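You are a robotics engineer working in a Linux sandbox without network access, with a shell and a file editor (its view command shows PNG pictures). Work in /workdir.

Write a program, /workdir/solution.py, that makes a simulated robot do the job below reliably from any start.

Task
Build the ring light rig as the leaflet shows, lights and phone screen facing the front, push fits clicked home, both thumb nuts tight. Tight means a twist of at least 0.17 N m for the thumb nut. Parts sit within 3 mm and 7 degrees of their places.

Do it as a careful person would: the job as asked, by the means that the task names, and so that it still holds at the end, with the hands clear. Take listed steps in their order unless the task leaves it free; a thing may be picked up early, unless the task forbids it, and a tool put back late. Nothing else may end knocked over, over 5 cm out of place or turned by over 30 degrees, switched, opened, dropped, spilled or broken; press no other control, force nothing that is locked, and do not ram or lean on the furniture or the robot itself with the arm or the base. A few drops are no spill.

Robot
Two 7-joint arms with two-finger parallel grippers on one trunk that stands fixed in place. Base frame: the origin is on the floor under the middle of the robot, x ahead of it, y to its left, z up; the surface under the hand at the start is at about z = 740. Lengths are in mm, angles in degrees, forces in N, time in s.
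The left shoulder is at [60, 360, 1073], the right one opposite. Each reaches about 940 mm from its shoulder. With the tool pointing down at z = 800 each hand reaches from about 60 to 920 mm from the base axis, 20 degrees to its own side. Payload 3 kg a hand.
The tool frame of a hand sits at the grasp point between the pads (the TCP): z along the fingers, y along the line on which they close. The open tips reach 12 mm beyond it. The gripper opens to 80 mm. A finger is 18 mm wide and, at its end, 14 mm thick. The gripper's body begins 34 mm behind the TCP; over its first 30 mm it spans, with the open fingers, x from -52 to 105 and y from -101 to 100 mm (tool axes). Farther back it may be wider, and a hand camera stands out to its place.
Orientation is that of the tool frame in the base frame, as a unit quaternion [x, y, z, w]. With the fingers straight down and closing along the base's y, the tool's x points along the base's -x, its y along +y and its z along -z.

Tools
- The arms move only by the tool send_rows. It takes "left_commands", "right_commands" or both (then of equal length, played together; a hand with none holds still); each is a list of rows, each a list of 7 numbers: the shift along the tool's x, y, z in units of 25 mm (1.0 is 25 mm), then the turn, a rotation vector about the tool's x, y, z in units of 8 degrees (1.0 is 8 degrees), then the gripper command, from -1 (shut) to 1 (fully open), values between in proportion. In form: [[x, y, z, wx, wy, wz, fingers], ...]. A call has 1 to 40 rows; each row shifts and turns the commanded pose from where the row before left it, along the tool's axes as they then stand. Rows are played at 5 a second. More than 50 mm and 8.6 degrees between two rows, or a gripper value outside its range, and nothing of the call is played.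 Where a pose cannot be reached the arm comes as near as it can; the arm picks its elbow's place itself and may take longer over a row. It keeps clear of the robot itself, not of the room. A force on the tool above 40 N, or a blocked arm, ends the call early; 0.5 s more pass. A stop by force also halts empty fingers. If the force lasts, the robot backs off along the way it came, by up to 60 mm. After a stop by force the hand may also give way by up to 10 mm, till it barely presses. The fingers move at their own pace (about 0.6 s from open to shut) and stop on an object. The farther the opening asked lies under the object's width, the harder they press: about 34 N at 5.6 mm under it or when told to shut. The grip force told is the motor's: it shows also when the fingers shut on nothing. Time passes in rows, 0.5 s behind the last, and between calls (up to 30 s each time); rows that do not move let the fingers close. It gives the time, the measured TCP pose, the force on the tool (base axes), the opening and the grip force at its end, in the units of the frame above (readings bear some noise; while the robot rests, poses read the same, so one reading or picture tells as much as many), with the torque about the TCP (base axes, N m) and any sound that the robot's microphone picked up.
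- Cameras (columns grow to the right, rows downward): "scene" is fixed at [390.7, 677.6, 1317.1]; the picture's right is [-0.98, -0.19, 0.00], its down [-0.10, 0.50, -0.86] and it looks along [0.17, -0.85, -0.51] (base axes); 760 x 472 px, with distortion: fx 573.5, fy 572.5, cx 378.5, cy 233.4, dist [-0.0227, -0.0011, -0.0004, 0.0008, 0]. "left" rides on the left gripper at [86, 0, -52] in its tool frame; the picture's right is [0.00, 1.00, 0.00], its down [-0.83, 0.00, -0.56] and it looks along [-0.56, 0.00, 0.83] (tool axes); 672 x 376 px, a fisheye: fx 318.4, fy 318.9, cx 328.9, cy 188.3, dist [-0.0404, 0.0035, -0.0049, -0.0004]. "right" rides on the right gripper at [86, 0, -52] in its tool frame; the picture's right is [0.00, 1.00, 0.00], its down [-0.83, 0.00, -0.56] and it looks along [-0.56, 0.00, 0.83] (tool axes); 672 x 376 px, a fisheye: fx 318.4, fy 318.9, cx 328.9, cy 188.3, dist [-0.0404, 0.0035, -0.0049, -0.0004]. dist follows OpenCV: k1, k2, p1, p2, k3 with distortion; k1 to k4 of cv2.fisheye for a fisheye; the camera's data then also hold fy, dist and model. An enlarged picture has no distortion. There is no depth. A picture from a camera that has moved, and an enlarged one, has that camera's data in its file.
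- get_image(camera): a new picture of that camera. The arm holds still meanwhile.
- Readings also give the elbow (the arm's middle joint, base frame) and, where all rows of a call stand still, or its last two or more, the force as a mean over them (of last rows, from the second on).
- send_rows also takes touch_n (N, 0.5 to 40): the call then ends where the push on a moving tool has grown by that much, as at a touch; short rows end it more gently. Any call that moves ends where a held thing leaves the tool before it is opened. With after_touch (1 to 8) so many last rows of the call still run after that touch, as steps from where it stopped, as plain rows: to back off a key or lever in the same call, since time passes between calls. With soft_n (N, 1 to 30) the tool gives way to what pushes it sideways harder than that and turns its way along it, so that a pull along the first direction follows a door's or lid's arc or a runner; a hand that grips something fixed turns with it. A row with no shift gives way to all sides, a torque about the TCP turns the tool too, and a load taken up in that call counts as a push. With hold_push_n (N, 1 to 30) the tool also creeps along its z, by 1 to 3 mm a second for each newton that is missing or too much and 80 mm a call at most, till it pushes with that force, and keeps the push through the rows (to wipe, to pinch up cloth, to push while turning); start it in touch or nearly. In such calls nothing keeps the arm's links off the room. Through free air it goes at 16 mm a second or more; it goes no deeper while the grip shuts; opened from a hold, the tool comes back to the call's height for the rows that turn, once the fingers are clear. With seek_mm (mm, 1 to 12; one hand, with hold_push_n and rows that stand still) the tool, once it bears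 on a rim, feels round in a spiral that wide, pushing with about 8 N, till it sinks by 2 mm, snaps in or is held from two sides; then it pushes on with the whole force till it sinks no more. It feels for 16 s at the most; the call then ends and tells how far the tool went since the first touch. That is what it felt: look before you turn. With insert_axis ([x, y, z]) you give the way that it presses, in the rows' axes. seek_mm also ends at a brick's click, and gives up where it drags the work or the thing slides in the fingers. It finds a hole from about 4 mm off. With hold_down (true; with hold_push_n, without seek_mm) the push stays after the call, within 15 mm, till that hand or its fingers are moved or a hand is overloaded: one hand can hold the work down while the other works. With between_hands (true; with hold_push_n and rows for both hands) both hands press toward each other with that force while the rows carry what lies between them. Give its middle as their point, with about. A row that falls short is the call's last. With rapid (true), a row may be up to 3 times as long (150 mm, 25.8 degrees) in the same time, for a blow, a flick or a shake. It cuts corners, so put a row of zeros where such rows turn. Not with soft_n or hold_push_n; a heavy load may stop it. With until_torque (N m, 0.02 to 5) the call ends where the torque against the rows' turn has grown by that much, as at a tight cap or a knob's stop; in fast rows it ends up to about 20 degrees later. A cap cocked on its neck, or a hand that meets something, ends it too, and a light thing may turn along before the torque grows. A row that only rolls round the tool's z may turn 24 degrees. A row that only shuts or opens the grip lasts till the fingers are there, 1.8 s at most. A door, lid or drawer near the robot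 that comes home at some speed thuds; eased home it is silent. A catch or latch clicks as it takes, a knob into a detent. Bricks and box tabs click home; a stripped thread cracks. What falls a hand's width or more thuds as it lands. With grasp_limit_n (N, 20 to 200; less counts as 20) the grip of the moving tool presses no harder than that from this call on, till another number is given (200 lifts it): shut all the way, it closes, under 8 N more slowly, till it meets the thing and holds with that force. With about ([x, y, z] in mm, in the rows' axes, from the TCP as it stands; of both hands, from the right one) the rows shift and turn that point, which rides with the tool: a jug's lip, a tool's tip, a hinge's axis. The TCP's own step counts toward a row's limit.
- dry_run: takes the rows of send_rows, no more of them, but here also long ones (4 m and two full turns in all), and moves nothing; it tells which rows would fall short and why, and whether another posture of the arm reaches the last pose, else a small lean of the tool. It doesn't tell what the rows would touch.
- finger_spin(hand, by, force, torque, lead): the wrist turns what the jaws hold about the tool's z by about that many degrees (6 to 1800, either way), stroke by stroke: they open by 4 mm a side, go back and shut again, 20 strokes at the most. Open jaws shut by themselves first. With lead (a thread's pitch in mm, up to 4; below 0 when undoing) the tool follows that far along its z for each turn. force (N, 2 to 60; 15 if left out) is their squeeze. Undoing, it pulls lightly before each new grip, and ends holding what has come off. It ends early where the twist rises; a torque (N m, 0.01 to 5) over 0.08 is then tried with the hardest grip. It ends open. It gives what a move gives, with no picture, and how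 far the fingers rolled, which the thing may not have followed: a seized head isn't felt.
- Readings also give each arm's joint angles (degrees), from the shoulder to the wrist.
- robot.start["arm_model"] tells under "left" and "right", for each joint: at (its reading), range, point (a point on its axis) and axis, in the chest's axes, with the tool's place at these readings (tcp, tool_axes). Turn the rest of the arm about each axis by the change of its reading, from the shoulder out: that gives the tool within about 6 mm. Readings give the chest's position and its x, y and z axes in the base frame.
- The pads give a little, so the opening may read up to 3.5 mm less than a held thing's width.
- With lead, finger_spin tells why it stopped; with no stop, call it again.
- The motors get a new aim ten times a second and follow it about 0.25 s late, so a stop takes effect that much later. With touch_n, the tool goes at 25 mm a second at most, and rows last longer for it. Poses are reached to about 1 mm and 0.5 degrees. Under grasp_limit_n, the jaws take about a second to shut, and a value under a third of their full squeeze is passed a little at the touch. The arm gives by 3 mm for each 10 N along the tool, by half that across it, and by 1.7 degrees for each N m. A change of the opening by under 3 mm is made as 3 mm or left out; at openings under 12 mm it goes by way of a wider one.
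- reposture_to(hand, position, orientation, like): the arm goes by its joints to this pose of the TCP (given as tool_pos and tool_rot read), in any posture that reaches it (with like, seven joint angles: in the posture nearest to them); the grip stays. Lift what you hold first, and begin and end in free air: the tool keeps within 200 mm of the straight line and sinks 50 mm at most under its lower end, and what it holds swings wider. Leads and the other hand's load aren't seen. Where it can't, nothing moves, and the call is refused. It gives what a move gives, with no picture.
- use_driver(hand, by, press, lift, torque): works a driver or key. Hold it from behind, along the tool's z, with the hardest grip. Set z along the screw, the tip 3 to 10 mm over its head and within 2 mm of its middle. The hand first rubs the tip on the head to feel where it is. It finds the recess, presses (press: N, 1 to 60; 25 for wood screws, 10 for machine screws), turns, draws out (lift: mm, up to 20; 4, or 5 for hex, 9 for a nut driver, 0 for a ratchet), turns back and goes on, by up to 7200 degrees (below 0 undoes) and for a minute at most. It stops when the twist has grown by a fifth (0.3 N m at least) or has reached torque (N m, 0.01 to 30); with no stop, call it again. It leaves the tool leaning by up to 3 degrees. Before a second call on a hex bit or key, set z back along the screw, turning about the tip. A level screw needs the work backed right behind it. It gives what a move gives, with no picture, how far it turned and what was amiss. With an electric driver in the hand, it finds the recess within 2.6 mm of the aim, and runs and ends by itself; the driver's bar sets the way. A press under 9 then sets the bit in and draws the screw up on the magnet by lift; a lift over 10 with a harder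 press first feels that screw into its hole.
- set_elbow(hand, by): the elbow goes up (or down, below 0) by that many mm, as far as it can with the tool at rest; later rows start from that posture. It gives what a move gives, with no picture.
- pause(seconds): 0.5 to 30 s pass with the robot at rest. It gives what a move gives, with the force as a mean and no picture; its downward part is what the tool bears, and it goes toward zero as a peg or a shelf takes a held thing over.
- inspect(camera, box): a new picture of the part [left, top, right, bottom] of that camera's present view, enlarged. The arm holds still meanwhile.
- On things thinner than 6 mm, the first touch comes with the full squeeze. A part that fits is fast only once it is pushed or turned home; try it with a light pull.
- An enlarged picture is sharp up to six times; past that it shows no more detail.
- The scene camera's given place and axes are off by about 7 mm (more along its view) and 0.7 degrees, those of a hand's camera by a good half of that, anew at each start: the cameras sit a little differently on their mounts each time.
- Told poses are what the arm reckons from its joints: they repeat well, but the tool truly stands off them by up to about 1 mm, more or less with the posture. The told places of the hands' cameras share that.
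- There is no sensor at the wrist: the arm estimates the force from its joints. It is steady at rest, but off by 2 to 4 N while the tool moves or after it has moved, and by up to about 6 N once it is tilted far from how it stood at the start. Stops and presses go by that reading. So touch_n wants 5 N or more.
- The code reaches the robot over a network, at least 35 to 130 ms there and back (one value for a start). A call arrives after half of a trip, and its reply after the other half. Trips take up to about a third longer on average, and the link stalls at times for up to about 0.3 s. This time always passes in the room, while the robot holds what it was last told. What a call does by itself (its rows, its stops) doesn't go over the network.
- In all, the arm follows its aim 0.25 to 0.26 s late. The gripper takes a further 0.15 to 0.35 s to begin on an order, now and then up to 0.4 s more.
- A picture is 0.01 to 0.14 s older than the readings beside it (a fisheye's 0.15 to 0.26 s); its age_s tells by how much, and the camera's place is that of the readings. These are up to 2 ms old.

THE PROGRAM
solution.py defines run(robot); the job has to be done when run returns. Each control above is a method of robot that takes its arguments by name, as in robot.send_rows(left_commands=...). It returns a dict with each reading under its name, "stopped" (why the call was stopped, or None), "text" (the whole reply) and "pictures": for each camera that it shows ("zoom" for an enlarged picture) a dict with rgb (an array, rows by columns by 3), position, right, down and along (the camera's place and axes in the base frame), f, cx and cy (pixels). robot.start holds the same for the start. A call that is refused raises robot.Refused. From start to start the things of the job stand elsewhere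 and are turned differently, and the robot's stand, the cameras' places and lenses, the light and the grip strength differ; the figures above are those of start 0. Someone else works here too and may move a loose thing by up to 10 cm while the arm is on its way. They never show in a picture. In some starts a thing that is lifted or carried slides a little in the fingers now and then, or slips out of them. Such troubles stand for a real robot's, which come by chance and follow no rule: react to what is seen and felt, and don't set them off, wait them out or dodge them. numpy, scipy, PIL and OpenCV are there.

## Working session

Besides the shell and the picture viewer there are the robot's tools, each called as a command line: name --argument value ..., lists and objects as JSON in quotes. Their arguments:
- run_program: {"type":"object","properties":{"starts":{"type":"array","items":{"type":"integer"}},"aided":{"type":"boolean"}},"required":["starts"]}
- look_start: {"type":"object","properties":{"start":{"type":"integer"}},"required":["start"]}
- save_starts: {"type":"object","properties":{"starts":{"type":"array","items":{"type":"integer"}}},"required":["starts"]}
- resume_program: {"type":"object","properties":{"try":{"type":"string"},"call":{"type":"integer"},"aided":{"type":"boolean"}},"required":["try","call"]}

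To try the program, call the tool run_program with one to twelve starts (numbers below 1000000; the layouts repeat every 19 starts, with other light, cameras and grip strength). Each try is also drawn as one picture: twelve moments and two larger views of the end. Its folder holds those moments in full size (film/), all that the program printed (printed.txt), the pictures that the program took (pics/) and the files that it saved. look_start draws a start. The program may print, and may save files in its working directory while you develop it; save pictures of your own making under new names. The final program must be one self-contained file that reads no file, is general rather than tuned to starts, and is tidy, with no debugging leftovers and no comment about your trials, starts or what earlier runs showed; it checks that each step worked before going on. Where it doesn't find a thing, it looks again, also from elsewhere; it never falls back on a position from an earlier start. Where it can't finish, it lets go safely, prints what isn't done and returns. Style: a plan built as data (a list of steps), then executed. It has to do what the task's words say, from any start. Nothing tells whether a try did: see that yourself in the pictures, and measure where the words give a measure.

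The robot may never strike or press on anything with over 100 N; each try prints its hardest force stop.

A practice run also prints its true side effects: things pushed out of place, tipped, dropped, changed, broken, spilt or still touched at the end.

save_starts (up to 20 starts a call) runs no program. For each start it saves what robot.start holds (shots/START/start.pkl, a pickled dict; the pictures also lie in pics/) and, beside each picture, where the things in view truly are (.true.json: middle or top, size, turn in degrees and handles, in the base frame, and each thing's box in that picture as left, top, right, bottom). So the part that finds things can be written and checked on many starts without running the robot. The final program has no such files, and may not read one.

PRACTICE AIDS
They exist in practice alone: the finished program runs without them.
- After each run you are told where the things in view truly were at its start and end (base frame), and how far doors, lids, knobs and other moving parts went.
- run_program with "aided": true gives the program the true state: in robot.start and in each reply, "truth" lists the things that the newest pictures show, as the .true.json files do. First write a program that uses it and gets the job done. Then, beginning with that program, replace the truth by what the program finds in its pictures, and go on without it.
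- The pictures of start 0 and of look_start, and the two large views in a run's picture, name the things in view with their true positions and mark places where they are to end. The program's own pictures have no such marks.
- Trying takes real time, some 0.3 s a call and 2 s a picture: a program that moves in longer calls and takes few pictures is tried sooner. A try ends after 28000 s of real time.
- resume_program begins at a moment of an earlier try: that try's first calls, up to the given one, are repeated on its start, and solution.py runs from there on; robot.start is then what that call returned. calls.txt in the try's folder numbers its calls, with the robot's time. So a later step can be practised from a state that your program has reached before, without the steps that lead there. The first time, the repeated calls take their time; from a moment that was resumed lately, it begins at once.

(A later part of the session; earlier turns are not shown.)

```bash
cd /workdir && cat src/65_looking.py src/20_parts.py
```

```text
# ---------------------------------------------------------------------------------------------
# Looking
# ---------------------------------------------------------------------------------------------

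# Hand, the camera's position, the spot it looks at, and where the bottom of its picture points.
LOOKOUTS = [
    ("right", (620, -580, 1190), (590, -480, TABLE), -X),
    ("left", (620, 230, 1190), (590, 100, TABLE), -X),
    ("left", (300, 150, 1190), (600, 80, TABLE), X),
    ("right", (620, -200, 1190), (610, -220, TABLE), -X),
    ("right", (300, -400, 1190), (660, -330, TABLE), X),
]
MORE_LOOKOUTS = [
    ("left", (480, 0, 1170), (780, -100, TABLE), X),
    ("right", (480, -600, 1120), (780, -500, TABLE), X),
    ("left", (480, 400, 1120), (760, 250, TABLE), X),
]
SUPPORT, GOOD_SUPPORT = 0.25, 0.45
STEADY = ("base", "column", "ring light")


def look_from(cell, lookouts):
    views = []
    for side, position, spot, down in lookouts:
        arm = cell.arms[SIDES.index(side)]
        tool = pose(position, axes(np.subtract(spot, position), down)) @ inverse(CAMERA)
        try:
            travel(arm, tool, arm.model.postures([tool])[0][0])
        except Trouble as trouble:
            print(f"A look is left out: {trouble}")
        views.append(arm.look())
    return views


def calibrate(cell, views, reach, spread=10.0):
    """Fits all that was found, and the hand cameras' mounts, to the views; gives the views corrected."""
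    things = [thing for thing in cell.placed() if thing.kind.pinches]
    guesses = [lying(thing.kind, thing.pose, spread) for thing in things]
    result = fit(guesses, views, cell.shapes(things), reach, (0.5, 0.05), (4, 0.5))
    for thing, T in zip(things, result.poses):
        thing.pose = levelled(T, thing.pose, thing.kind.shape.middle)
    for arm, twist in zip(cell.arms, result.mounts):
        arm.mount = arm.mount @ from_twist(twist)
    return [view.moved(result.mounts[SIDES.index(view.side)]) for view in views]


def close_looks(eye, thing):
    """Two pictures from near above a thing, with the camera turned differently."""
    views, focus = [], apply(thing.pose, thing.kind.shape.middle)
    for _ in range(2):
        found = vantages(eye, focus, (55, 75), (190, 230))
        across = (found.tool @ CAMERA)[:, :3, 0]
        cost = found.camera[:, 2] / 100 + sum(4 * across @ view.camera[:3, 0] for view in views)
        take_up(eye, found, cost + blindness(eye, found, focus, [thing]))
        views.append(eye.look())
    return views


def step_of(thing):
    return next((step for step in PLAN if step.part == thing.name), Step(None, thing.name))


def seats(cell, thing):
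    """The poses in which a part would stand on its peg, stud or socket, if that is on the rig."""
    step = step_of(thing)
    if not step.host or not cell.things[step.host].mounted:
        return []
    return [cell.things[step.host].pose @ shift(*step.seat) @ shift(z=z) for z in range(0, step.depth, 4)]


def on_base(search, base, area):
    """The likeliest poses of a thing that lies on the base, within the area."""
    poses = search.candidates(np.clip(near(base, 115), *area), TABLE + BASE_HEIGHT)
    middles = [apply(inverse(base.pose) @ T, search.kind.weight_at) for T in poses]
    return [T for T, middle in zip(poses, middles) if np.all(np.abs(middle[:2]) < base.kind.shape.high[:2])]


def find(cell, thing, views, area=None, shake=(1, 0.15), ghosts=()):
    """Searches the views for a thing that lies on the table or on the base, or has fallen onto its seat. Ghosts are
    poses in which it was seen by mistake."""
    known, base = cell.shapes([thing]) + [(thing.kind.hull, T) for T in ghosts], cell.things["base"]
    area, seated = cell.table if area is None else np.clip(area, *cell.table), seats(cell, thing)
    search = Search(thing.kind, views, known, cell.table, ("grey", "black"))
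    found = search.best(search.candidates(area) + seated, 10, shake)
    if base.mounted:
        search = Search(thing.kind, views, known, cell.table, ("grey", "black"), backdrop=["iron"])
        found = search.best(on_base(search, base, area) + [found] * (found is not None), 10, shake)
    thing.pose, thing.mounted = found, found is not None and alike(found, [thing.kind.twin(T, found) for T in seated], 16)
    if thing.name == "phone" and found is not None and found[2, 2] > 0.9 and not thing.mounted:
        cell.things["phone rest"].pose = found @ shift(z=TABLE - found[2, 3])


def look_closer(eye, thing):
    """Finds a thing anew from near above where it seems to be."""
    views = close_looks(eye, thing)
    find(eye.cell, thing, views, near(thing, 120))
    trace_look(eye.cell, views, [thing], [thing.pose], "closer")  # dev


def recover(cell, thing, views):
    """Searches views from afar for a lost thing, until a closer look bears out what they show."""
    ghosts = []
    while thing.pose is None and len(ghosts) < 3:
        find(cell, thing, views, ghosts=ghosts)
        if thing.pose is None:
            return
        ghosts.append(thing.pose)
        look_closer(min(cell.arms, key=lambda arm: (bool(arm.load), abs(arm.model.shoulder[1] - thing.pose[1, 3]))), thing)


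def near(thing, reach):
    """The area within this reach of a thing's middle."""
    return apply(thing.pose, thing.kind.shape.middle)[:2] + np.array([[-reach], [reach]])


def explore(cell, step):
    """Finds the table and all things on it, the large ones first, and calibrates the hand cameras on them."""
    views = look_from(cell, LOOKOUTS)
    for arm in cell.arms:
        arm.wood = np.mean([view.wood for view in views if view.side == arm.side], 0)
    cell.table = find_table(views)
    for more in ([], MORE_LOOKOUTS):
        if cell.missing():
            views += look_from(cell, more)
        for thing in cell.missing():
            find(cell, thing, views, shake=(1, 0.15) if cell.placed() else (3, 0.4))
            if thing.name in ("base", "cross bar") and thing.pose is not None:
                views = calibrate(cell, views, 10)
    if cell.missing():
        raise Trouble("not found: " + ", ".join(thing.name for thing in cell.missing()))
    calibrate(cell, views, 4)
    cell.unexplored = []
    trace_survey(cell, views)  # dev
    views = []
    for eye, landmark in zip(cell.arms, ("cross bar", "base")):
        views += close_looks(eye, cell.things[landmark])
    calibrate(cell, views, 8, spread=2.0)
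    trace_survey(cell, views)  # dev


def look_around(cell):
    """Finds what is lost, and whatever else no longer lies where it did."""
    views = []
    for lookouts in (LOOKOUTS, MORE_LOOKOUTS):
        views += look_from(cell, lookouts)
        for thing in cell.placed():
            if thing.kind.pinches and not thing.mounted:
                search = Search(thing.kind, views, cell.shapes([thing]), cell.table)
                thing.pose = search.best([thing.pose], 4, least=0.33)
        for thing in cell.missing():
            recover(cell, thing, views)
        trace_survey(cell, views)  # dev
        if not cell.missing():
            return
    raise Trouble("not found: " + ", ".join(thing.name for thing in cell.missing()))


def around(thing, margin=10.0):
    """The corners of a box around a thing."""
    shape = thing.kind.shape
    return apply(thing.pose, np.array(list(itertools.product(*zip(shape.low - margin, shape.high + margin)))))


def locate(arm, thing):
    """Measures a loose thing before the hand, and searches if it is gone. Tells whether it lay where expected."""
    cell, before = arm.cell, thing.pose
    view, middle = arm.look(around(thing)), pose(thing.kind.shape.middle)
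    turned_over = [before @ middle @ turn(X, 180) @ inverse(middle)] * thing.kind.round
    found = Search(thing.kind, [view], cell.shapes([thing]), cell.table).best([before, *turned_over], 5, (0.5, 0.05), 0.47)
    trace_look(cell, [view], [thing], [found], "locate")  # dev
    if found is not None and alike(found, [before, *turned_over], 7):
        thing.pose = found
        return alike(found, [before], 7)
    views = [view, arm.look()]
    find(cell, thing, views, near(thing, 170))
    trace_look(cell, views, [thing], [thing.pose], "search")  # dev
    if thing.pose is not None and not alike(thing.kind.twin(thing.pose, before), [before], 20):
        look_closer(arm, thing)
    if thing.pose is None:
        raise Trouble(f"the {thing.name} is no longer where it was")
    thing.pose = thing.kind.twin(thing.pose, before)
    return alike(thing.pose, [before], 7)


def in_fingers(arm, spread, T=None):
    """The guess that the load is about at this pose, or where it was, but for sliding between the pads.
    The pose of a soft load includes how the pads squash it."""
    kind, T = arm.load.kind, arm.load.pose if T is None else T
    squash = np.diag([1, min((arm.width + 0.7) / kind.pinches[0].width, 1) if kind.soft else 1, 1, 1])
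    return Guess(kind.shape, arm.tool @ squash @ inverse(arm.tool) @ T, arm.tool, np.array([spread, 0.6, spread, 1, spread, 1]))


def unsquashed(T):
    return pose(T[:3, 3], axes(T[:3, 2], T[:3, 1]))


def both_look(cell, points):
    return [arm.look(points) for arm in cell.arms]


def cube(centre, half):
    return centre + half * np.array(list(itertools.product((-1, 1), repeat=3)))


def move_rig(cell, move):
    for thing in cell.rig():
        thing.pose = move @ thing.pose


def find_rig(cell, views):
    """Searches for the base near where it was, and moves the whole rig along."""
    base = cell.things["base"]
    search = Search(base.kind, views, cell.shapes(cell.rig()), cell.table)
    found = search.best(search.candidates(near(base, 170)), 10)
    if found is not None and max(apart(found, base.pose)) > 5:
        move_rig(cell, found @ inverse(base.pose))


def fit_on_rig(cell, views, part, guesses, host, reach):
    """Fits a part, from the best of some guesses, and its host. The rig is first fitted as one body, with the cross
    bar rocked this way and that, for it has play on the column; then the host is let loose a little."""
    rig, bar = cell.rig([part]), cell.things["cross bar"]
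    loose, wholes = cell.shapes(rig + [part]), []
    for angle in (0, -1.4, 1.4, -2.8, 2.8) if bar in rig else (0,):
        rock = bar.pose @ turn(Y, angle) @ inverse(bar.pose)
        shapes = [(thing.kind.shape, thing.pose if thing.name in STEADY else rock @ thing.pose) for thing in rig]
        wholes.append(Guess(*shapes.pop(rig.index(host)), host.pose, np.array([3, 3, 0.5, 0.2, 0.2, 2]), shapes))
    whole = max(wholes, key=lambda body: fit([guesses[0], body], views, loose, reach).support[1])
    guess, first = max([(guess, fit([guess, whole], views, loose, reach)) for guess in guesses], key=lambda pair: pair[1].support[0])
    move = first.poses[1] @ inverse(whole.pose)
    tilt = 1.0 if host is bar else 0.05
    alone = Guess(host.kind.shape, first.poses[1], first.poses[1] @ pose(host.kind.shape.middle), np.array([1, 1, 1, tilt, tilt, 1]))
    result = fit([guess._replace(pose=first.poses[0]), alone], views, loose + [(shape, move @ T) for shape, T in whole.riders], 3)
    trace_look(cell, views, [part, host], result.poses, f"fit {first.support.round(2)} {result.support.round(2)}")  # dev
    if result.support[1] > SUPPORT:
        move_rig(cell, levelled(move @ host.pose, host.pose) @ inverse(host.pose))
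    return result


def slides(arm, views):
    """Guesses at how the load may have slid and turned, without leaving the pads."""
    search = Search(arm.load.kind, views, arm.cell.shapes([arm.load]), arm.cell.table)
    starts = np.array([arm.tool @ shift(x, 0, z) @ turn(Y, a) for x in (-6, 6) for z in (-6, 6) for a in range(-60, 61, 20)])
    poses = search.climb(starts @ inverse(arm.grasp), starts, np.eye(6)[[0, 2, 4]])
    poses = poses[arm.load.kind.hull.distance((inverse(poses) @ arm.tool)[:, :3, 3]) < 12]
    return [in_fingers(arm, 6, T) for T in poses[search.leading(poses, 4)]] if len(poses) else []


def measure(arm, host, focus, reach):
    """Measures with both cameras how the load sits in the fingers; gives the host's pose as it is now."""
    cell, load = arm.cell, arm.load
    views = both_look(cell, np.vstack([cube(focus, 40), cube(arm.tool[:3, 3], 10)])) + both_look(cell, None)
    result = fit_on_rig(cell, views, load, [in_fingers(arm, 4)], host, reach)
    if result.support[0] < GOOD_SUPPORT:
        result = fit_on_rig(cell, views, load, [in_fingers(arm, 4), *slides(arm, views)], host, reach)
    arm.sure = result.support[0] > SUPPORT + 0.1
    if result.support[1] < SUPPORT:
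        find_rig(cell, views[2:])
        raise Trouble(f"the {host.name} cannot be made out")
    if not arm.sure:
        raise Trouble(f"the {load.name} cannot be made out in the fingers")
    load.pose = Search(load.kind, views, cell.shapes([load]), cell.table).facing(unsquashed(result.poses[0]))
    arm.grasp = inverse(load.pose) @ arm.tool
    return result.poses[1]


# ---------------------------------------------------------------------------------------------
# The parts. Each has its own frame: z up and the front toward -y, as it sits in the finished rig
# ---------------------------------------------------------------------------------------------

Pinch = namedtuple("Pinch", "centre across width cost", defaults=[0.0])
Grasps = namedtuple("Grasps", "poses widths costs")


class Kind:
    """What is known of a kind of thing: its shape, into how many equal turns about z it is symmetric,
    where the fingers may pinch it, and a hull to keep clear of."""

    def __init__(self, shape, turns=1, pinches=(), hull=None, rests=None, yaws=range(0, 360, 15), soft=False, light=True):
        self.shape, self.hull, self.pinches, self.yaws = shape, hull or shape, pinches, yaws
        self.symmetry = np.array([turn(Z, 360 * k / turns) for k in range(turns)])
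        self.round = turns > 4
        self.weight_at, self.soft, self.light = shape.skin.mean(0), soft, light
        if rests is not None:
            self.rests = rests

    def twin(self, T, near):
        """Of the poses that its symmetry makes the same as T, the one that is turned most like `near`."""
        twins = T @ self.symmetry
        return twins[np.argmax(np.sum(twins[:, :3, :3] * near[:3, :3], (1, 2)))]

    @cached_property
    def rests(self):
        """The poses in which it can lie still on the plane z = 0."""
        hull, found = ConvexHull(self.shape.points), []
        for plane in hull.equations[np.argsort(-(hull.equations[:, :3] @ self.weight_at + hull.equations[:, 3]))]:
            alike = lambda d: (abs(angle_between(d, Z) - angle_between(plane[:3], Z)) if self.round else
                               min(angle_between(S[:3, :3] @ d, plane[:3]) for S in self.symmetry)) < 12
            down = np.array([0, np.hypot(*plane[:2]), plane[2]]) if self.round else plane[:3]
            T = shift(z=-plane[3]) @ align(down, -Z)
            points, weight = apply(T, self.shape.points), apply(T, self.weight_at)
            foot = ConvexHull(points[points[:, 2] < 0.6, :2]).equations
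            inset = -np.max(foot[:, :2] @ weight[:2] + foot[:, 2])
            if inset > (0 if self.round else 0.1 * weight[2]) and not any(alike(d) for d, _ in found):
                found.append((plane[:3], T))
        return [T for _, T in found]

    @cached_property
    def grasps(self):
        """Tool poses in the thing's frame (but for its symmetry) in which the hand is clear of it."""
        found = []
        for pinch in self.pinches:
            across = unit(pinch.across)
            first = unit(np.cross(across, np.cross(Z if abs(across[2]) < 0.99 else X, across)))
            for lean, side, back in itertools.product(range(0, 360, 15), (1, -1), (0, 3, 6, 9)):
                T = pose(pinch.centre, axes(turn(across, lean)[:3, :3] @ first, side * across)) @ shift(z=-back)
                found.append((T, pinch.width, pinch.cost + 0.1 * back))
        grasps = Grasps(*map(np.array, zip(*found)))
        centres, radii = hand_balls(grasps.poses, np.minimum(grasps.widths + 8, 80))
        return pick_out(grasps, clearance(centres, radii, [(self.hull, np.eye(4))], 2) > 0.5)

    @cached_property
    def outer_points(self):
        """A few hundred points that stand for it when it is carried."""
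        corners = np.unique(np.round(self.hull.points / 3), axis=0, return_index=True)[1]
        return np.vstack([self.hull.points[corners], self.hull.skin[::max(1, len(self.hull.skin) // 250)]])


def pick_out(table, rows):
    """These rows of a tuple of equally long arrays."""
    return type(table)(*(column[rows] for column in table))


def square_mark(half, z, facing):
    return level(outline(half, half), z), facing * Z


def round_mark(radius, z, facing, x=0.0):
    return level(circle(radius), z, x), facing * Z


def base():
    slab = Solid([level(outline(90 - inset, 70 - inset, 24.5 - inset, 4), z) for inset, z in
                  [(1.5, 0), (0, 1.5), (0, 18.5), (1.5, 20)]], "iron", crease=70)
    text = box((-40, 40), (-61, -43), (20, 20.02), "print")
    shape = Shape([slab, peg(8, (20, 42), "steel", y=10), text], step=4)
    return Kind(shape, rests=[np.eye(4)], light=False, pinches=[Pinch((0, 10, 34), X, 16), Pinch((0, 10, 34), Y, 16)])


def column():
    shape = Shape([box((-12, 12), (-12, 12), (0, 90), "steel"), peg(7, (90, 124), "steel")], [square_mark(9, 0, -1)])
    return Kind(shape, turns=4, pinches=[
        Pinch((0, 0, 105), X, 14), Pinch((0, 0, 74), X, 24, 0.2), Pinch((0, 0, 45), X, 24, 0.4)])


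def bar():
    solids = [box((-145, 145), (-18, 18), (0, 12), "grey"), box((-14, 14), (-66, -18), (0, 12), "grey"),
              peg(7, (12, 30), "steel", y=-52)]
    solids += [lathe([(2.7, 12), (2.7, 31)], "steel", x=x, n=12) for x in (-70, 70)]
    solids += [box((95 * s, 145 * s), (15 * t, 18 * t), (12, 16), "grey") for s in (-1, 1) for t in (-1, 1)]
    pinches = [Pinch((s * x, 0, 7), Y, 36, cost) for s in (-1, 1) for x, cost in [(28, 0), (48, 0.5), (110, 3)]]
    return Kind(Shape(solids, [square_mark(7.3, 12, 1), square_mark(7.3, 0, -1)], step=3),
                pinches=pinches + [Pinch((0, -33, 7), X, 28, 0.6), Pinch((0, 8, 6), Z, 12, 3)])


def holder():
    shape = Shape([box((-75, 14), (-14, 14), (0, 6), "red"), lathe([(15.2, 6), (15.2, 32)], "red", x=-56)],
                  [square_mark(3.55, 6, 1), square_mark(3.55, 0, -1), round_mark(11.6, 32, 1, -56)])
    return Kind(shape, pinches=[
        Pinch((-56, 0, 19), Y, 30), Pinch((-56, 0, 20), X, 30, 0.5), Pinch((-18, 0, 4), Y, 28, 2), Pinch((-14, 0, 3), Z, 6, 1), Pinch((-56, 0, 16), Z, 32, 1)])


def fill_light():
    solids = [box((-14, 74.5), (-14, 14), (0, 6), "black"), box((35.5, 81.5), (-13, 13), (6, 52), "black", 1.6),
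              box((37.5, 79.5), (-13.1, -13), (8.5, 49), "print")]
    return Kind(Shape(solids, [square_mark(3.55, 6, 1), square_mark(3.55, 0, -1)]), pinches=[
        Pinch((50, 0, 36), Y, 26), Pinch((68, 0, 36), Y, 26, 0.4), Pinch((58.5, 0, 32), X, 46, 0.8),
        Pinch((56, 0, 26), Z, 52, 1), Pinch((14, 0, 3), Z, 6, 1.5)])


def thumb_nut():
    shape = Shape([lathe([(7.8, 0), (7.8, 4)], "yellow"), lathe([(13.3, 4), (13.3, 16)], "yellow")],
                  [round_mark(3.3, 16, 1), round_mark(4.1, 0, -1)])
    return Kind(shape, turns=12, pinches=[Pinch((0, 0, 12), X, 25), Pinch((7, 0, 8), Z, 16, 1)])


def microphone():
    shape = Shape([lathe([(9.7, 0), (10.9, 1.2), (10.9, 46)], "black", crease=60),
                   lathe([(10.9, 46), (10.9, 68), (8.5, 71)], "steel", crease=70)])
    return Kind(shape, turns=12, pinches=[
        Pinch((0, 0, 52), X, 22), Pinch((0, 0, 43), X, 22, 0.1), Pinch((0, 0, 15), X, 22, 0.5),
        Pinch((0, 0, 35.5), Z, 71, 2)])


def foam():
    shape = Shape([lathe([(18.9, 0), (18.9, 26), (18.2, 34), (15, 40), (10.5, 44), (4, 46)], "yellow", crease=70)],
                  [round_mark(13, 0, -1)])
    return Kind(shape, turns=12, soft=True, pinches=[Pinch((0, 0, 22), X, 38), Pinch((0, 0, 14), X, 38, 0.3)])


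def ring_light():
    def band(n, layers):
        spokes = circle(1, n)
        pieces = [np.array([a * 53.2, a * 79.3, b * 79.3, b * 53.2]) + (0, 105.7) for a, b in zip(spokes, np.roll(spokes, 1, 0))]
        return [Solid([upright(piece, y) for y in ys], colour) for piece in pieces for ys, colour in layers]

    stem = box((-12, 12), (-12, 12), (0, 32), "black")
    shape = Shape([stem] + band(32, [((-4, 12), "black"), ((-12, -4), "white")]), [square_mark(8.4, 0, -1)], step=4)
    pinches = []
    for spoke in circle(1, 12):
        outward = np.array([spoke[0], 0, spoke[1]])
        centre = 66 * outward + (0, 0, 105.7)
        pinches += [Pinch(centre, across, width, abs(centre[0]) / 40 + centre[2] / 300) for across, width in [(outward, 26), (Y, 24)]]
    return Kind(shape, pinches=pinches, hull=Shape([stem] + band(16, [((-12, 12), "black")]), step=4))


def cradle():
    shape = Shape([box((-14, 14), (-14, 14), (0, 20), "blue"), box((-39.5, 39.5), (-9, 9), (20, 54), "blue")],
                  [square_mark(8.4, 0, -1), (level(outline(36.5, 6), 54), Z)])
    return Kind(shape, turns=2, pinches=[
        Pinch((0, -3, 7), X, 28), Pinch((0, 3, 7), X, 28), Pinch((0, 0, 10), Y, 28, 0.3), Pinch((0, 0, 40), Y, 18),
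        Pinch((27, 0, 40), Y, 18, 0.8), Pinch((27, 0, 37), Z, 34, 1)])


def phone():
    solids = [box((-35, 35), (-4.5, 4.5), (0, 142), "pink", 2), box((-32, 32), (-4.6, -4.5), (3.5, 138), "black")]
    kind = Kind(Shape(solids, [(upright(circle(3, 12) + (0, 133), -4.7), -Y)], step=3), pinches=[
        Pinch((0, 0, 128), Y, 9), Pinch((0, 0, 120), X, 70, 0.5), Pinch((0, 0, 85), X, 70, 0.5), Pinch((0, 0, 14), Y, 9, 1),
        Pinch((22, 0, 85), Y, 9, 1), Pinch((-22, 0, 85), Y, 9, 1)])
    kind.rests = [shift(z=12), shift(z=4.5) @ turn(X, -90), shift(z=4.5) @ turn(X, 90)]
    return kind


def phone_rest():
    return Kind(Shape([box((-50, 50), (-30, 30), (0, 12), "wood"), box((-44, 44), (-13, 13), (12, 30), "wood")], step=3), rests=[np.eye(4)])


def leaflet():
    prism = lambda side, colour: Solid([[(x, y, z) for y, z in side] for x in (-210, 210)], colour)
    sheet, stand = [(-96, 0), (-95, 0), (57, 265), (56, 265)], [(-95, 0), (96, 0), (57, 265)]
    return Kind(Shape([prism(sheet, "paper")], step=8), rests=[np.eye(4)], yaws=range(-135, -44, 15),
                hull=Shape([prism(sheet, "paper"), prism(stand, "paper")], step=20))
```

```bash
cd /workdir && cat src/60_planning.py src/35_finding.py
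```

```text
# ---------------------------------------------------------------------------------------------
# Planning ways through the air
# ---------------------------------------------------------------------------------------------

MARGIN = 22.0


def freedom(arm, q):
    """For each posture how far the arm and its load are from everything else, up to a little over MARGIN."""
    cell, tools = arm.cell, arm.model.forward(q)
    hand, least = hand_balls(tools, arm.width), np.inf
    if arm.load:
        points = apply(tools @ inverse(arm.grasp), arm.load.kind.outer_points)
        hand = joined(hand, (points, np.zeros(points.shape[1])))
        least = points[..., 0].mean(1) - cell.table[0, 0]
    balls = joined(arm.model.balls(q), hand)
    return np.minimum(least, np.min([cell.room(*balls, [arm.load], MARGIN + 5), above_table(*balls), before_robot(*hand),
                                     ball_gap(*balls, arm.other.balls()) - 10], 0))


def leg_is_clear(arm, a, b, free_a, free_b):
    """Whether the arm may turn its joints evenly from a to b; near a tight end less room will do."""
    rough = arm.balls(np.linspace(a, b, 9))[0]
    length = np.linalg.norm(np.diff(rough, axis=0), axis=2).max(1).sum()
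    share = np.linspace(0, 1, 3 + int(length / 18))[1:-1]
    needed = np.minimum(MARGIN - 4, np.minimum(free_a + 0.1 * share * length, free_b + 0.1 * (1 - share) * length) - 4)
    return all(np.all(freedom(arm, a + np.outer(share[k::4], b - a)) >= needed[k::4]) for k in range(min(4, len(share))))


def way_points(arm, start, goal, count):
    """Postures above and behind two others, and so many more at random between them."""
    rng = arm.cell.rng
    near = np.array(list(itertools.product((0, 1), (0, 25, 50, 80, 120, 160, 220, 300), (0, 0.25, -1))))
    share, lift, inward = np.vstack([near, rng.uniform((0, 20, 0), (1, 320, 0.4), (count, 3))]).T
    seeds = start + np.outer(share, goal - start)
    tools = arm.model.forward(seeds)
    tools[inward < 0] = tools[inward < 0] @ shift(z=-70)
    tools[:, :2, 3] += np.maximum(inward, 0)[:, None] * ((400, arm.model.shoulder[1]) - tools[:, :2, 3])
    tools[-count:, :2, 3] += rng.normal(0, count, (count, 2)) * rng.random((count, 1))
    tools[:, 2, 3] = np.minimum(tools[:, 2, 3] + lift, 1280)
    return arm.model.solve(tools, seeds, 14, relax=0.0)[0]


def find_way(arm, goal, effort):
    """The postures by which the arm gets to the goal soonest, keeping a load low; or None."""
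    q = np.vstack([arm.joints, goal, way_points(arm, arm.joints, goal, 60 * effort)])
    free = freedom(arm, q)
    if free[1] < 2:
        return None
    keep = (free >= MARGIN) | (np.arange(len(q)) < 2)
    q, free = q[keep], free[keep]
    height = arm.model.forward(q)[:, 2, 3] - TABLE
    cost = (1 + cdist(q, q) / 60) * (1 + np.maximum.outer(height, height) / (150 if arm.load else 1500))
    clear = set()
    for _ in range(150 * effort ** 2):
        total, before = dijkstra(cost, indices=0, return_predecessors=True)
        if np.isinf(total[1]):
            return None
        way = [1]
        while way[0]:
            way.insert(0, before[way[0]])
        for a, b in zip(way, way[1:]):
            if (a, b) not in clear and not leg_is_clear(arm, q[a], q[b], free[a], free[b]):
                cost[a, b] = cost[b, a] = np.inf
                break
            clear.add((a, b))
        else:
            return q[way]
    return None


def stages(arm, a, b):
    """The postures up to b that keep each of the robot's own moves close to a straight line."""
    path = arm.model.forward(np.linspace(a, b, 9))[:, :3, 3]
    bulge = np.linalg.norm(path - np.linspace(path[0], path[-1], 9), axis=1).max()
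    if bulge < 100 and path[:, 2].min() > path[[0, -1], 2].min() - 25 and np.abs(b - a).max() < 150:
        return [b]
    return stages(arm, a, (a + b) / 2) + stages(arm, (a + b) / 2, b)


def reach_for(arm, goal, q, tries=2):
    """Takes the tool to the goal, in a posture like q, if a way there is clear of everything; tells whether."""
    q = arm.model.solve(goal[None], q, 12, relax=0.0)[0][0]
    if max(apart(arm.tool, goal)) < 1.5 and np.abs(q - arm.joints).max() < 25:
        return True
    for effort in range(1, tries + 1):
        way = find_way(arm, q, effort)
        if way is not None:
            for via in [stage for a, b in zip(way, way[1:]) for stage in stages(arm, a, b)][:-1]:
                arm.reposture(arm.model.forward(via)[0], via)
            arm.reposture(goal, q)
            return True
    return False


def make_way_to(arm, goal, q):
    """Like reach_for, but the other hand makes room if it has to; this one first, if it boxes that in."""
    if reach_for(arm, goal, q, tries=1):
        return True
    if not arm.other.load and not park(arm.other, tries=2) and park(arm):
        park(arm.other)
    return reach_for(arm, goal, q, tries=4)


def travel(arm, goal, q):
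    if not make_way_to(arm, goal, q):
        raise Trouble(f"the {arm.side} arm finds no clear way")


def park(arm, tries=4):
    """Takes a hand up and out to its own side; tells whether it got there."""
    goal = pose((380, 1.3 * arm.model.shoulder[1], 1120), axes(-Z, Y))
    return reach_for(arm, goal, arm.model.postures([goal])[0][0], tries)


# ---------------------------------------------------------------------------------------------
# Choosing grasps
# ---------------------------------------------------------------------------------------------

Holds = namedtuple("Holds", "number grasp width place q cost")
Sweep = namedtuple("Sweep", "spare rise back rolls", defaults=[(0,)])
Task = namedtuple("Task", "thing goal sweep")
Route = namedtuple("Route", "cost arm hold")
Vantages = namedtuple("Vantages", "tool camera q cost")
Exchange = namedtuple("Exchange", "cost at grasp width giver_q taker_q")
PICKING, LAYING = Sweep(spare=16, rise=40, back=70), Sweep(spare=12, rise=35, back=60)
PRESSING = Sweep(spare=0, rise=40, back=0)
HANDOVER, AWKWARD, LAYING_ANEW = 6.0, 7.5, 30.0


def sweep_poses(tools, sweep):
    """Where a sweep takes the tool: rolled, drawn back, and risen."""
    return ([tools @ turn(Z, roll) for roll in sweep.rolls] + [tools @ shift(z=-sweep.back * k / 3) for k in (1, 2, 3)]
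            + [shift(z=sweep.rise * k / 2) @ tools for k in (1, 2)])


def holds(arm, thing, places, grasps, sweep, lenient=False):
    """The ways in which the arm can hold a thing at one of these places. The fingers must be able to open by
    sweep.spare there, and the hand to rise, to draw back and to roll as far as the sweep says."""
    cell, (place, number) = arm.cell, np.indices((len(places), len(grasps.poses))).reshape(2, -1)
    gap, most_strain = (0.0, 14) if lenient else (2.0, 8)
    tools = places[place] @ grasps.poses[number]
    tilt, slant = np.degrees(np.arccos(np.clip(-tools[:, 2, 2], -1, 1))), np.abs(tools[:, 2, 1])
    cost = grasps.costs[number] + (tilt / 55) ** 2 + 8 * slant * (1 - slant)
    found = Holds(number, grasps.poses[number], grasps.widths[number], places[place], tools, cost)
    reach = np.linalg.norm(tools[:, :3, 3] - 207 * tools[:, :3, 2] - arm.model.shoulder, axis=1)
    found = pick_out(found, (tilt < 110) & (reach < 800))
    least = np.full(len(found.cost), 12.0)
    for k in range(len(sweep.rolls) + 5):
        centres, radii = hand_balls(sweep_poses(found.place @ found.grasp, sweep)[k], np.minimum(found.width + sweep.spare, 80))
        radii = radii + 4 * (radii > 11)
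        keep = (above_table(centres, radii) > 0.85 * gap) & (before_robot(centres, radii) > 0)
        least[keep] = np.minimum(least[keep], cell.room(centres[keep], radii, [thing], 12))
        found, least = pick_out(found, keep & (least > gap)), least[keep & (least > gap)]
    q, strain = arm.model.postures(found.place @ found.grasp)
    found = pick_out(found._replace(q=q, cost=found.cost + strain + 2 * (1 - least / 12) ** 2), strain < most_strain)
    for k in {0, len(sweep.rolls) - 1, -3, -1}:
        q, reached = arm.model.solve(sweep_poses(found.place @ found.grasp, sweep)[k], found.q, 10, relax=0.0)
        balls = arm.model.balls(q)
        free = np.minimum(cell.room(*balls, [thing]), above_table(*balls))
        found = pick_out(found, reached & (free > 8 + 2 * gap) & (arm.model.strain(q) < most_strain + 1))
    return pick_out(found, np.argsort(found.cost))


def best_per_grasp(found):
    """The cheapest hold of each grasp, in the order of their costs."""
    return pick_out(found, np.sort(np.unique(found.number, return_index=True)[1]))


def picks(arm, thing):
    """The holds by which the arm can lift a thing from where it lies; those that have failed cost more."""
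    grasps, twins = thing.kind.grasps, thing.pose @ thing.kind.symmetry
    flat = np.abs((twins[:, None] @ grasps.poses)[..., 2, 1]) < 0.2
    found = holds(arm, thing, twins[flat.any(1)], pick_out(grasps, flat.any(0)), PICKING)
    tools, cost = found.place @ found.grasp, found.cost.copy()
    cost[np.abs(tools[:, 2, 1]) > 0.2] = np.inf
    cost += [3 * sum(alike(tool, [bad], 15) for bad in thing.bad_grasps) for tool in tools]
    found = found._replace(number=np.flatnonzero(flat.any(0))[found.number], cost=cost)
    return best_per_grasp(pick_out(found, np.argsort(cost)[:np.isfinite(cost).sum()]))


def puts(arm, task, grasps=None):
    """The holds by which the arm can put a task's thing at its goal: of these grasps, or of the one that it has."""
    places = task.goal @ task.thing.kind.symmetry
    return holds(arm, task.thing, places, grasps or present_grasp(arm), task.sweep, lenient=grasps is None)


def present_grasp(arm):
    return Grasps(arm.grasp[None], np.array([arm.held_width]), np.zeros(1))


def exchange(giver, thing, grasp, width, wanted):
    """How a giver with this grasp can hand a thing over so that the taker has one of the wanted holds; or None."""
    taker, cell, rng = giver.other, giver.cell, np.random.default_rng(0)
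    seconds = (thing.kind.symmetry[:, None] @ wanted.grasp).reshape(-1, 4, 4)
    widths, cost = np.tile(wanted.width, len(thing.kind.symmetry)), np.tile(wanted.cost, len(thing.kind.symmetry))
    given = joined(*[(centres[0], radii) for back in (0, 20, 40, 60)
                     for centres, radii in [hand_balls(grasp @ shift(z=-back), min(width + 10, 80))]])
    for back in (0, 20, 45):
        gap = ball_gap(*hand_balls(seconds @ shift(z=-back), np.minimum(widths + 14, 80)), given)
        seconds, widths, cost = seconds[gap > 3], widths[gap > 3], (cost + np.clip(1 - gap / 15, 0, 1))[gap > 3]
    if not len(cost):
        return None
    cost = cost + seconds[:, :3, 2] @ grasp[:3, 2]
    pair = rng.choice(np.argsort(cost)[:40], 6000)
    at = np.tile(np.eye(4), (len(pair), 1, 1))
    at[:, :3, :3] = Rotation.random(len(pair), rng).as_matrix()
    at[:, :3, 3] = rng.uniform((cell.table[0, 0] + 70, -220, 860), (cell.table[0, 0] + 260, 220, 1100), (len(pair), 3))
    at = at @ shift(*-grasp[:3, 3])
    tools, toward = {giver: at @ grasp, taker: at @ seconds[pair]}, -np.sign(giver.model.shoulder[1])
    keep = np.all([(T[:, 2, 2] < 0.1) & (T[:, 0, 2] > -0.5) for T in tools.values()], 0)
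    keep = np.flatnonzero(keep & (toward * (tools[giver][:, 1, 2] - tools[taker][:, 1, 2]) > 0.5))[:400]
    at, pair, total, q = at[keep], pair[keep], cost[pair[keep]] + at[keep, 2, 3] / 150 - 6, {}
    points = apply(at, thing.kind.outer_points)
    free = np.minimum(cell.room(points, np.zeros(points.shape[1]), [thing], 40), above_table(points, 0))
    for arm in tools:
        tools[arm] = tools[arm][keep]
        q[arm], strain = arm.model.postures(tools[arm])
        back, reached = arm.model.solve(tools[arm] @ shift(z=-70), q[arm], 10, relax=0.0)
        for balls in arm.balls(q[arm]), arm.balls(back):
            free = np.min([free, cell.room(*balls, [thing], 40), above_table(*balls)], 0)
        total = np.where(reached, total + strain, np.inf)
    for k in np.argsort(np.where(free > 30, total, np.inf))[:30]:
        arms = [arm.model.balls(q[arm][k]) for arm in (giver, taker)]
        wholes = [(centres[0], radii) for arm in (taker, giver) for centres, radii in [arm.balls(q[arm][k][None])]]
        if free[k] > 30 and total[k] < 30 and min(ball_gap(*links, whole)[0] for links, whole in zip(arms, wholes)) > 40:
            return Exchange(total[k], at[k], seconds[pair[k]], widths[pair[k]], q[giver][k], q[taker][k])
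    return None


def route(cell, task):
    """The cheapest way to get a task's thing to its goal: directly, by a handover or by laying it down anew."""
    best, options = Route(np.inf, None, None), {arm: picks(arm, task.thing) for arm in cell.arms}
    for arm, found in options.items():
        if len(found.cost) and found.cost[0] + LAYING_ANEW < best.cost:
            best = Route(found.cost[0] + LAYING_ANEW, arm, pick_out(found, 0))
    for arm, found in options.items():
        for first in range(0, len(found.cost), 24):
            some = pick_out(found, slice(first, first + 24))
            if some.cost[0] > best.cost - 0.3:
                break
            ends = puts(arm, task, Grasps(some.grasp, some.width, some.cost))
            if len(ends.cost) and ends.cost[0] < best.cost:
                best = Route(ends.cost[0], arm, pick_out(some, ends.number[0]))
    for arm, found in options.items():
        if best.cost > HANDOVER + 3 and len(found.cost) and task.thing.kind.light:
            wanted, tried = best_per_grasp(puts(arm.other, task, task.thing.kind.grasps)), []
            for hold in (pick_out(found, k) for k in range(len(found.cost) * bool(len(wanted.cost)))):
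                if len(tried) < 10 and hold.cost + wanted.cost[0] + HANDOVER < best.cost and not alike(hold.grasp, tried, 25):
                    tried.append(hold.grasp)
                    meeting = exchange(arm, task.thing, hold.grasp, hold.width, wanted)
                    if meeting and hold.cost + meeting.cost + HANDOVER < best.cost:
                        best = Route(hold.cost + meeting.cost + HANDOVER, arm, hold)
    return best


def alike(T, others, within):
    """Whether one of the other poses is within so many mm and degrees of this one."""
    return any(max(apart(T, other)) < within for other in others)


def free_spots(cell, thing, turned, wish):
    """Poses on the table, turned in one of these ways, at which the thing is clear of all else; those near the
    wished position and with room about them come first."""
    spots = np.mgrid[tuple(slice(low, high, 15) for low, high in cell.table.T)].reshape(2, -1).T
    spots = np.array([shift(x, y, TABLE) for x, y in spots[np.argsort(np.linalg.norm(spots - wish, axis=1))[:2000]]])
    poses = (spots[:, None] @ turned).reshape(-1, 4, 4)
    points = thing.kind.outer_points[::2]
    poses = poses[inside(cell.table, apply(poses, points), 15).all(1)]
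    room = np.concatenate([cell.room(apply(part, points), np.zeros(len(points)), [thing], 40)
                           for part in np.array_split(poses, 1 + len(poses) // 1000)])
    cost = np.linalg.norm(poses[:, :2, 3] - wish, axis=1) / 100 + 3 * (1 - room / 40) ** 2
< truncated lines 273-290 >
...eye.model.postures(tools)
    links = eye.model.balls(q)
    free = np.min([cell.room(*links, enough=40), above_table(*links), ball_gap(*links, busy) - 20], 0)
    found = Vantages(tools, (tools @ CAMERA)[:, :3, 3], q, strain + np.linalg.norm(q - eye.joints, axis=1) / 150)
    return pick_out(found, (free > 30) & np.isfinite(strain))


def take_up(eye, found, cost):
    """Takes a camera to the cheapest of some vantages that it can get to."""
    cost = found.cost + cost
    for _ in range(min(6, len(cost))):
        best = np.argmin(cost)
        if reach_for(eye, found.tool[best], found.q[best]):
            return
        cost = cost + 5 * (np.linalg.norm(found.q - found.q[best], axis=1) < 70)
    raise Trouble(f"the {eye.side} camera finds no place to look from")


def blindness(eye, found, focus, subjects):
    """For each of some vantages a cost that grows the less it shows of these things near the focus."""
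    cameras, which = np.unique(found.camera.round(), axis=0, return_inverse=True)
    busy, shapes, cost = eye.other.balls(), eye.cell.shapes(), 0
    for thing in subjects:
        points = apply(thing.pose, thing.kind.hull.skin + thing.kind.hull.skin_normal)
        points = points[np.argsort(np.linalg.norm(points - focus, axis=1))[:300]]
        seen = np.array([in_sight(points[::max(1, len(points) // 40)], camera, busy, shapes).mean() for camera in cameras])
        cost -= 1.5 * np.log(0.01 + seen[which])
    return cost


def watch(eye, focus, subjects, ahead=()):
    """Takes a free hand's camera to where it sees these things near the focus, from another side than the other
    hand's camera does."""
    found, first = vantages(eye, focus, (12, 28, 48), (220, 320, 450), ahead), unit((eye.other.tool @ CAMERA)[:3, 3] - focus)
    cost = np.linalg.norm(found.camera - focus, axis=1) / 200 + 1 / (1.01 - (unit(found.camera - focus) @ first) ** 2)
    take_up(eye, found, cost + blindness(eye, found, focus, subjects))


# ---------------------------------------------------------------------------------------------
# Finding things by their colours
# ---------------------------------------------------------------------------------------------

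# Ranges of brightness, red over green and green over blue, as logarithms of their ratio to the table's.
HUES = {
    "wood": ((-0.62, 0.35), (-0.08, 0.12), (-0.11, 0.15)),
    "black": ((-9, -0.62), (-0.33, 0.08), (-0.48, 0.05)),
    "grey": ((-0.62, 0.25), (-0.32, -0.08), (-0.48, -0.14)),
    "white": ((0.25, 9), (-0.32, -0.08), (-0.48, -0.14)),
    "red": ((-9, 9), (0.33, 9), (-0.6, 0.25)),
    "blue": ((-9, 9), (-9, -0.3), (-9, -0.52)),
    "yellow": ((-9, 9), (-0.25, 0.3), (0.26, 9)),
    "pink": ((-0.6, 9), (-0.03, 0.3), (-0.5, -0.14)),
}
LABELS = ["hidden", "other", *HUES]

# How much a pixel of each hue speaks for a surface of some colour. Hues that are not named speak against it.
EVIDENCE = {
    "black": {"black": 1, "grey": 0.1},
    "iron": {"black": 1, "grey": 0.1},
    "grey": {"grey": 1, "black": 0.2, "white": 0},
    "steel": {"grey": 1, "white": 1, "wood": 0, "black": -0.3, "other": 0.2},
    "white": {"white": 1, "grey": 0.2},
    "paper": {"white": 1, "grey": 0.2, "black": 0, "other": 0},
    "print": {"white": 2, "grey": 1.5, "black": 0.3, "other": 0.5, "wood": 0},
    "red": {"red": 1, "pink": 0.3},
    "blue": {"blue": 1, "grey": 0, "black": 0},
    "yellow": {"yellow": 1, "other": 0},
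    "pink": {"pink": 1, "other": 0, "red": 0, "white": 0},
    "wood": {"wood": 0, "other": 0},
}
VOTES = {colour: np.array([{"hidden": 0, "other": -0.3, **votes}.get(label, -1) for label in LABELS])
         for colour, votes in EVIDENCE.items()}

TABLE_SIZE = np.array([705, 1300])


def silhouette(view, shapes, colours=EVIDENCE):
    """The pixels that the placed shapes' solids of these colours take up."""
    mask = np.zeros(view.image.shape[:2], np.uint8)
    for solid, T in [(solid, T) for shape, T in shapes for solid in shape.solids if solid.colour in colours]:
        corners = apply(inverse(view.camera) @ T, solid.points)
        points = np.vstack([corners, (corners + np.roll(corners, 1, 0)) / 2])
        points = points[points[:, 2] > 5]
        if len(points):
            cv2.fillConvexPoly(mask, cv2.convexHull(view.pixels(points).round().astype(np.int32)), 1)
    return mask


def table_colour(view):
    """The logarithm of the colour that most of the table has in a picture from above."""
    spots = np.mgrid[520:900:10, -700:300:10, TABLE:TABLE + 1].reshape(3, -1).T
    spots = spots[view.covers(view.project(spots)) & in_sight(spots, view.eye, view.balls, [])]
    logs = np.log(view.lookup(view.image, view.project(spots)) + 8)
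    warmth = logs[:, 0] - logs[:, 2]
    return np.median(logs[np.abs(warmth - np.percentile(warmth, 70, method="nearest")) < 0.12], 0)


def hue_map(view):
    """Each pixel's index into LABELS; the robot counts as hidden."""
    logs = np.log(view.image + 8) - view.wood
    features = np.dstack([logs.mean(2), logs[..., 0] - logs[..., 1], logs[..., 1] - logs[..., 2]])
    labels = np.ones(features.shape[:2], np.uint8)
    for index, ranges in enumerate(map(np.array, HUES.values()), 2):
        labels[np.all((features > ranges[:, 0]) & (features < ranges[:, 1]), 2)] = index
    coarse = np.mgrid[2:view.size[1]:4, 2:view.size[0]:4][::-1].transpose(1, 2, 0)
    clear = in_sight(view.on_level(coarse, TABLE).reshape(-1, 3), view.eye, view.balls, []).reshape(coarse.shape[:2])
    return labels * cv2.resize(np.uint8(clear & view.covers(coarse, 0)), view.size, interpolation=cv2.INTER_NEAREST)


def find_table(views):
    """The table's near right and far left corner: where, seen from above, bright wood ends."""
    grid = np.mgrid[250:1350:5, -1100:800:5, TABLE:TABLE + 1][..., 0].transpose(1, 2, 0)
    total, count = 0, 1e-3
    for view in views:
        pixels = view.project(grid)
        label = view.lookup(view.hues, pixels) * view.covers(pixels)
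        bright = np.clip(np.mean(np.log(view.lookup(view.image, pixels) + 8) - view.wood, -1), -0.5, 0.2) + 0.6
        total, count = total + bright * (label == LABELS.index("wood")), count + (label > 0)

    def first_edge(profile, length):
        rise = np.convolve(profile, [1, 1, 0, -1, -1], "valid")
        return 2 + np.argmax(rise[:-length] - rise[length:])

    top, (deep, wide) = total / count, TABLE_SIZE // 5
    column = first_edge(top[60:120].mean(0), wide)
    corner = grid[first_edge(np.percentile(top[:, column:column + wide], 60, axis=1), deep), column, :2]
    return np.array([corner, corner + TABLE_SIZE])


def inside(area, points, margin=0.0):
    return np.all((points[..., :2] > area[0] + margin) & (points[..., :2] < area[1] - margin), -1)


def lying(kind, T, spread=10.0):
    """The guess that a thing lies on a level surface near this pose."""
    tilt = min(10 / kind.shape.radius, 0.5)
    return Guess(kind.shape, T, pose(apply(T, kind.shape.middle)), np.array([spread, spread, 0.1, tilt, tilt, spread]))


def levelled(T, before, about=(0, 0, 0)):
    """The pose `before`, shifted over the table and turned about the vertical to be most like T."""
    R, (x, y, _), pivot = T[:3, :3] @ before[:3, :3].T, apply(T, about), apply(before, about)
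    return shift(x, y, pivot[2]) @ turn(Z, np.degrees(np.arctan2(R[1, 0] - R[0, 1], R[0, 0] + R[1, 1]))) @ pose(-pivot) @ before


class Search:
    """Looks for one kind of thing in some views. It leaves out dull hues beyond the table and what the known shapes
    cover; of solids whose colour is a backdrop for the thing, only the black."""

    def __init__(self, kind, views, known, table, dull=("grey",), backdrop=()):
        self.kind, self.shape, self.views, self.known, self.maps = kind, kind.shape, views, known, []
        self.ballot = np.array([VOTES[colour] for colour in self.shape.skin_colour])
        for view in views:
            behind, covered = (cv2.dilate(silhouette(view, known, colours), np.ones((5, 5)))
                               for colours in (backdrop, set(EVIDENCE) - set(backdrop)))
            labels = view.hues * (1 - (covered | behind & (view.hues == LABELS.index("black"))))
            doubtful = np.nonzero(np.isin(labels, [LABELS.index(hue) for hue in dull]))
            labels[doubtful] *= inside(table, view.on_level(np.column_stack(doubtful[::-1]), TABLE), 5)
            self.maps.append(labels)

    def votes(self, poses, samples):
        """For each pose the pixels' votes for the thing standing there, and how many pixels it should show."""
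        if len(poses) * samples > 100000:
            return np.hstack([self.votes(half, samples) for half in np.array_split(poses, 2)])
        shape = self.shape
        some = np.unique(np.linspace(0, len(shape.skin) - 1, samples).astype(int))
        points, normals = apply(poses, shape.skin[some]), shape.skin_normal[some] @ poses[:, :3, :3].transpose(0, 2, 1)
        total = np.zeros((2, len(poses)))
        for view, labels in zip(self.views, self.maps):
            way = view.eye - points
            facing = np.einsum("ijk,ijk->ij", way, normals)
            row, sample = np.nonzero(facing > 0)
            pixels = view.project(points[row, sample])
            label = view.lookup(labels, pixels) * view.covers(pixels, 0)
            far = np.linalg.norm(way[row, sample], axis=1)
            area = facing[row, sample] / far / np.maximum(far, 150) ** 2 * (label > 0)
            total += [np.bincount(row, weight, len(poses)) for weight in (area * self.ballot[some[sample], label], area)]
        return total * (320 * shape.spacing) ** 2 * len(shape.skin) / len(some)

    def facing(self, T):
        """The pose, or its half turn about z if the colours clearly speak for that."""
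        both = np.array([T, T @ turn(Z, 180)])
        votes, shown = self.votes(both, 3000)
        trace(f"facing {(votes / (shown[0] + 1e-9)).round(2)}")  # dev
        return both[int(votes[1] - votes[0] > 0.4 * shown[0])]

    def overflow(self, T):
        """How many pixels of the thing's colours lie just outside its outline, weighed as its votes are."""
        total, own = 0.0, self.ballot.max(0) >= 1
        for view, labels in zip(self.views, self.maps):
            far = np.linalg.norm(apply(T, self.shape.middle) - view.eye)
            away = cv2.distanceTransform(1 - silhouette(view, [(self.shape, T)]), cv2.DIST_L2, 3) * far / view.focal[0]
            total += np.sum(own[labels[(away > 4) & (away < 15)]]) * (320 / view.focal[0] * min(far / 150, 1)) ** 2
        return total

    def patches(self, colour, height):
        """Where the patches of a colour would lie if they were at this height."""
        found = []
        for view, labels in zip(self.views, self.maps):
            mask = cv2.morphologyEx((VOTES[colour][labels] >= 1).astype(np.uint8), cv2.MORPH_OPEN, np.ones((3, 3)))
            _, _, stats, middles = cv2.connectedComponentsWithStats(mask)
            found += list(view.on_level(middles[1:][stats[1:, cv2.CC_STAT_AREA] > 12], height))
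        found = np.reshape(found, (-1, 3))
        return found[np.unique(np.round(found / 15), axis=0, return_index=True)[1]]

    def leading(self, poses, count):
        """The indices of the poses with the most votes, leaving out those that are much like a better one."""
        kept, corners = [], np.array(list(itertools.product(*zip(self.shape.low, self.shape.high))))
        alike = max(4, 0.12 * np.median(self.shape.high - self.shape.low))
        for k in np.argsort(-self.votes(poses, 400)[0]):
            twins = apply(poses[k] @ self.kind.symmetry, corners)[:, None]
            if not kept or np.linalg.norm(twins - apply(poses[kept], corners), axis=3).max(2).min() > alike:
                kept.append(k)
                if len(kept) == count:
                    break
        return kept

    def climb(self, poses, frames, moves):
        """Improves each pose's votes by ever smaller moves, which are twists in its frame."""
        sizes = np.geomspace(4 + self.shape.radius / 8, 1, 4)
        steps = np.array([[np.eye(4)] + [from_twist(sign * size * np.array(move)) for move in moves for sign in (1, -1)]
                          for size in sizes])
        local, frames, stage = inverse(frames) @ poses, frames.copy(), np.zeros(len(poses), int)
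        for _ in range(20):
            busy = np.flatnonzero(stage < len(sizes))
            if len(busy):
                tried = frames[busy, None] @ steps[stage[busy]]
                best = self.votes((tried @ local[busy, None]).reshape(-1, 4, 4), 500)[0].reshape(len(busy), -1).argmax(1)
                frames[busy] = tried[np.arange(len(busy)), best]
                stage[busy] += best == 0
        return frames @ local

    def best(self, poses, spread, shake=(0.7, 0.1), least=0.22):
        """Of these resting poses, once fitted, the one that both colours and edges bear out best; or None."""
        found, most = None, 0.0
        for start in poses:
            (T,), (support,), _ = fit([lying(self.kind, start, spread)], self.views, self.known, shake=shake)
            T = levelled(T, start, self.shape.middle)
            (votes,), (shown,) = self.votes(T[None], 3000)
            merit = (votes - 0.5 * self.overflow(T)) * support ** 2
            if DEBUG: print('   ', apply(T, self.shape.middle), T[2,:3], f'{np.degrees(np.arctan2(T[1,0],T[0,0])):.0f} {votes:.0f} {votes/(shown+1e-9):.2f} {support:.2f} {merit:.0f}')  # dev
            if votes > 0.1 * shown and support > least and merit > most:
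                found, most = T, merit
        return found

    def candidates(self, area, floor=TABLE):
        """The likeliest poses of the thing as it lies within the area, on a surface at this height."""
        shape, poses, pivots = self.shape, [], []
        for rest, colour in itertools.product(self.kind.rests, np.unique(shape.skin_colour)):
            seen = np.maximum(shape.skin_normal @ rest[2, :3] + 0.2, 0)
            if seen[shape.skin_colour == colour].sum() > 0.2 * seen.sum():
                middle = np.average(apply(rest, shape.skin), 0, seen * (shape.skin_colour == colour))
                period = 360 / len(self.kind.symmetry) if abs(rest[2, 2]) > 0.99 else 360
                turned = [turn(Z, yaw) @ shift(*-middle) @ rest for yaw in self.kind.yaws if yaw < period]
                spots = self.patches(colour, floor + middle[2])
                for spot, T in itertools.product(spots[inside(area, spots)], turned):
                    poses.append(pose(spot) @ T)
                    pivots.append(pose(spot))
        if not poses:
            return []
        poses, pivots = np.array(poses), np.array(pivots)
        kept = self.leading(poses, 36)
        poses = self.climb(poses[kept], pivots[kept], np.eye(6)[[0, 1, 5]] * [[1], [1], [min(80 / shape.radius, 2)]])
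        poses = poses[inside(area, apply(poses, shape.middle))]
        return list(poses[self.leading(poses, 7)]) if len(poses) else []
```

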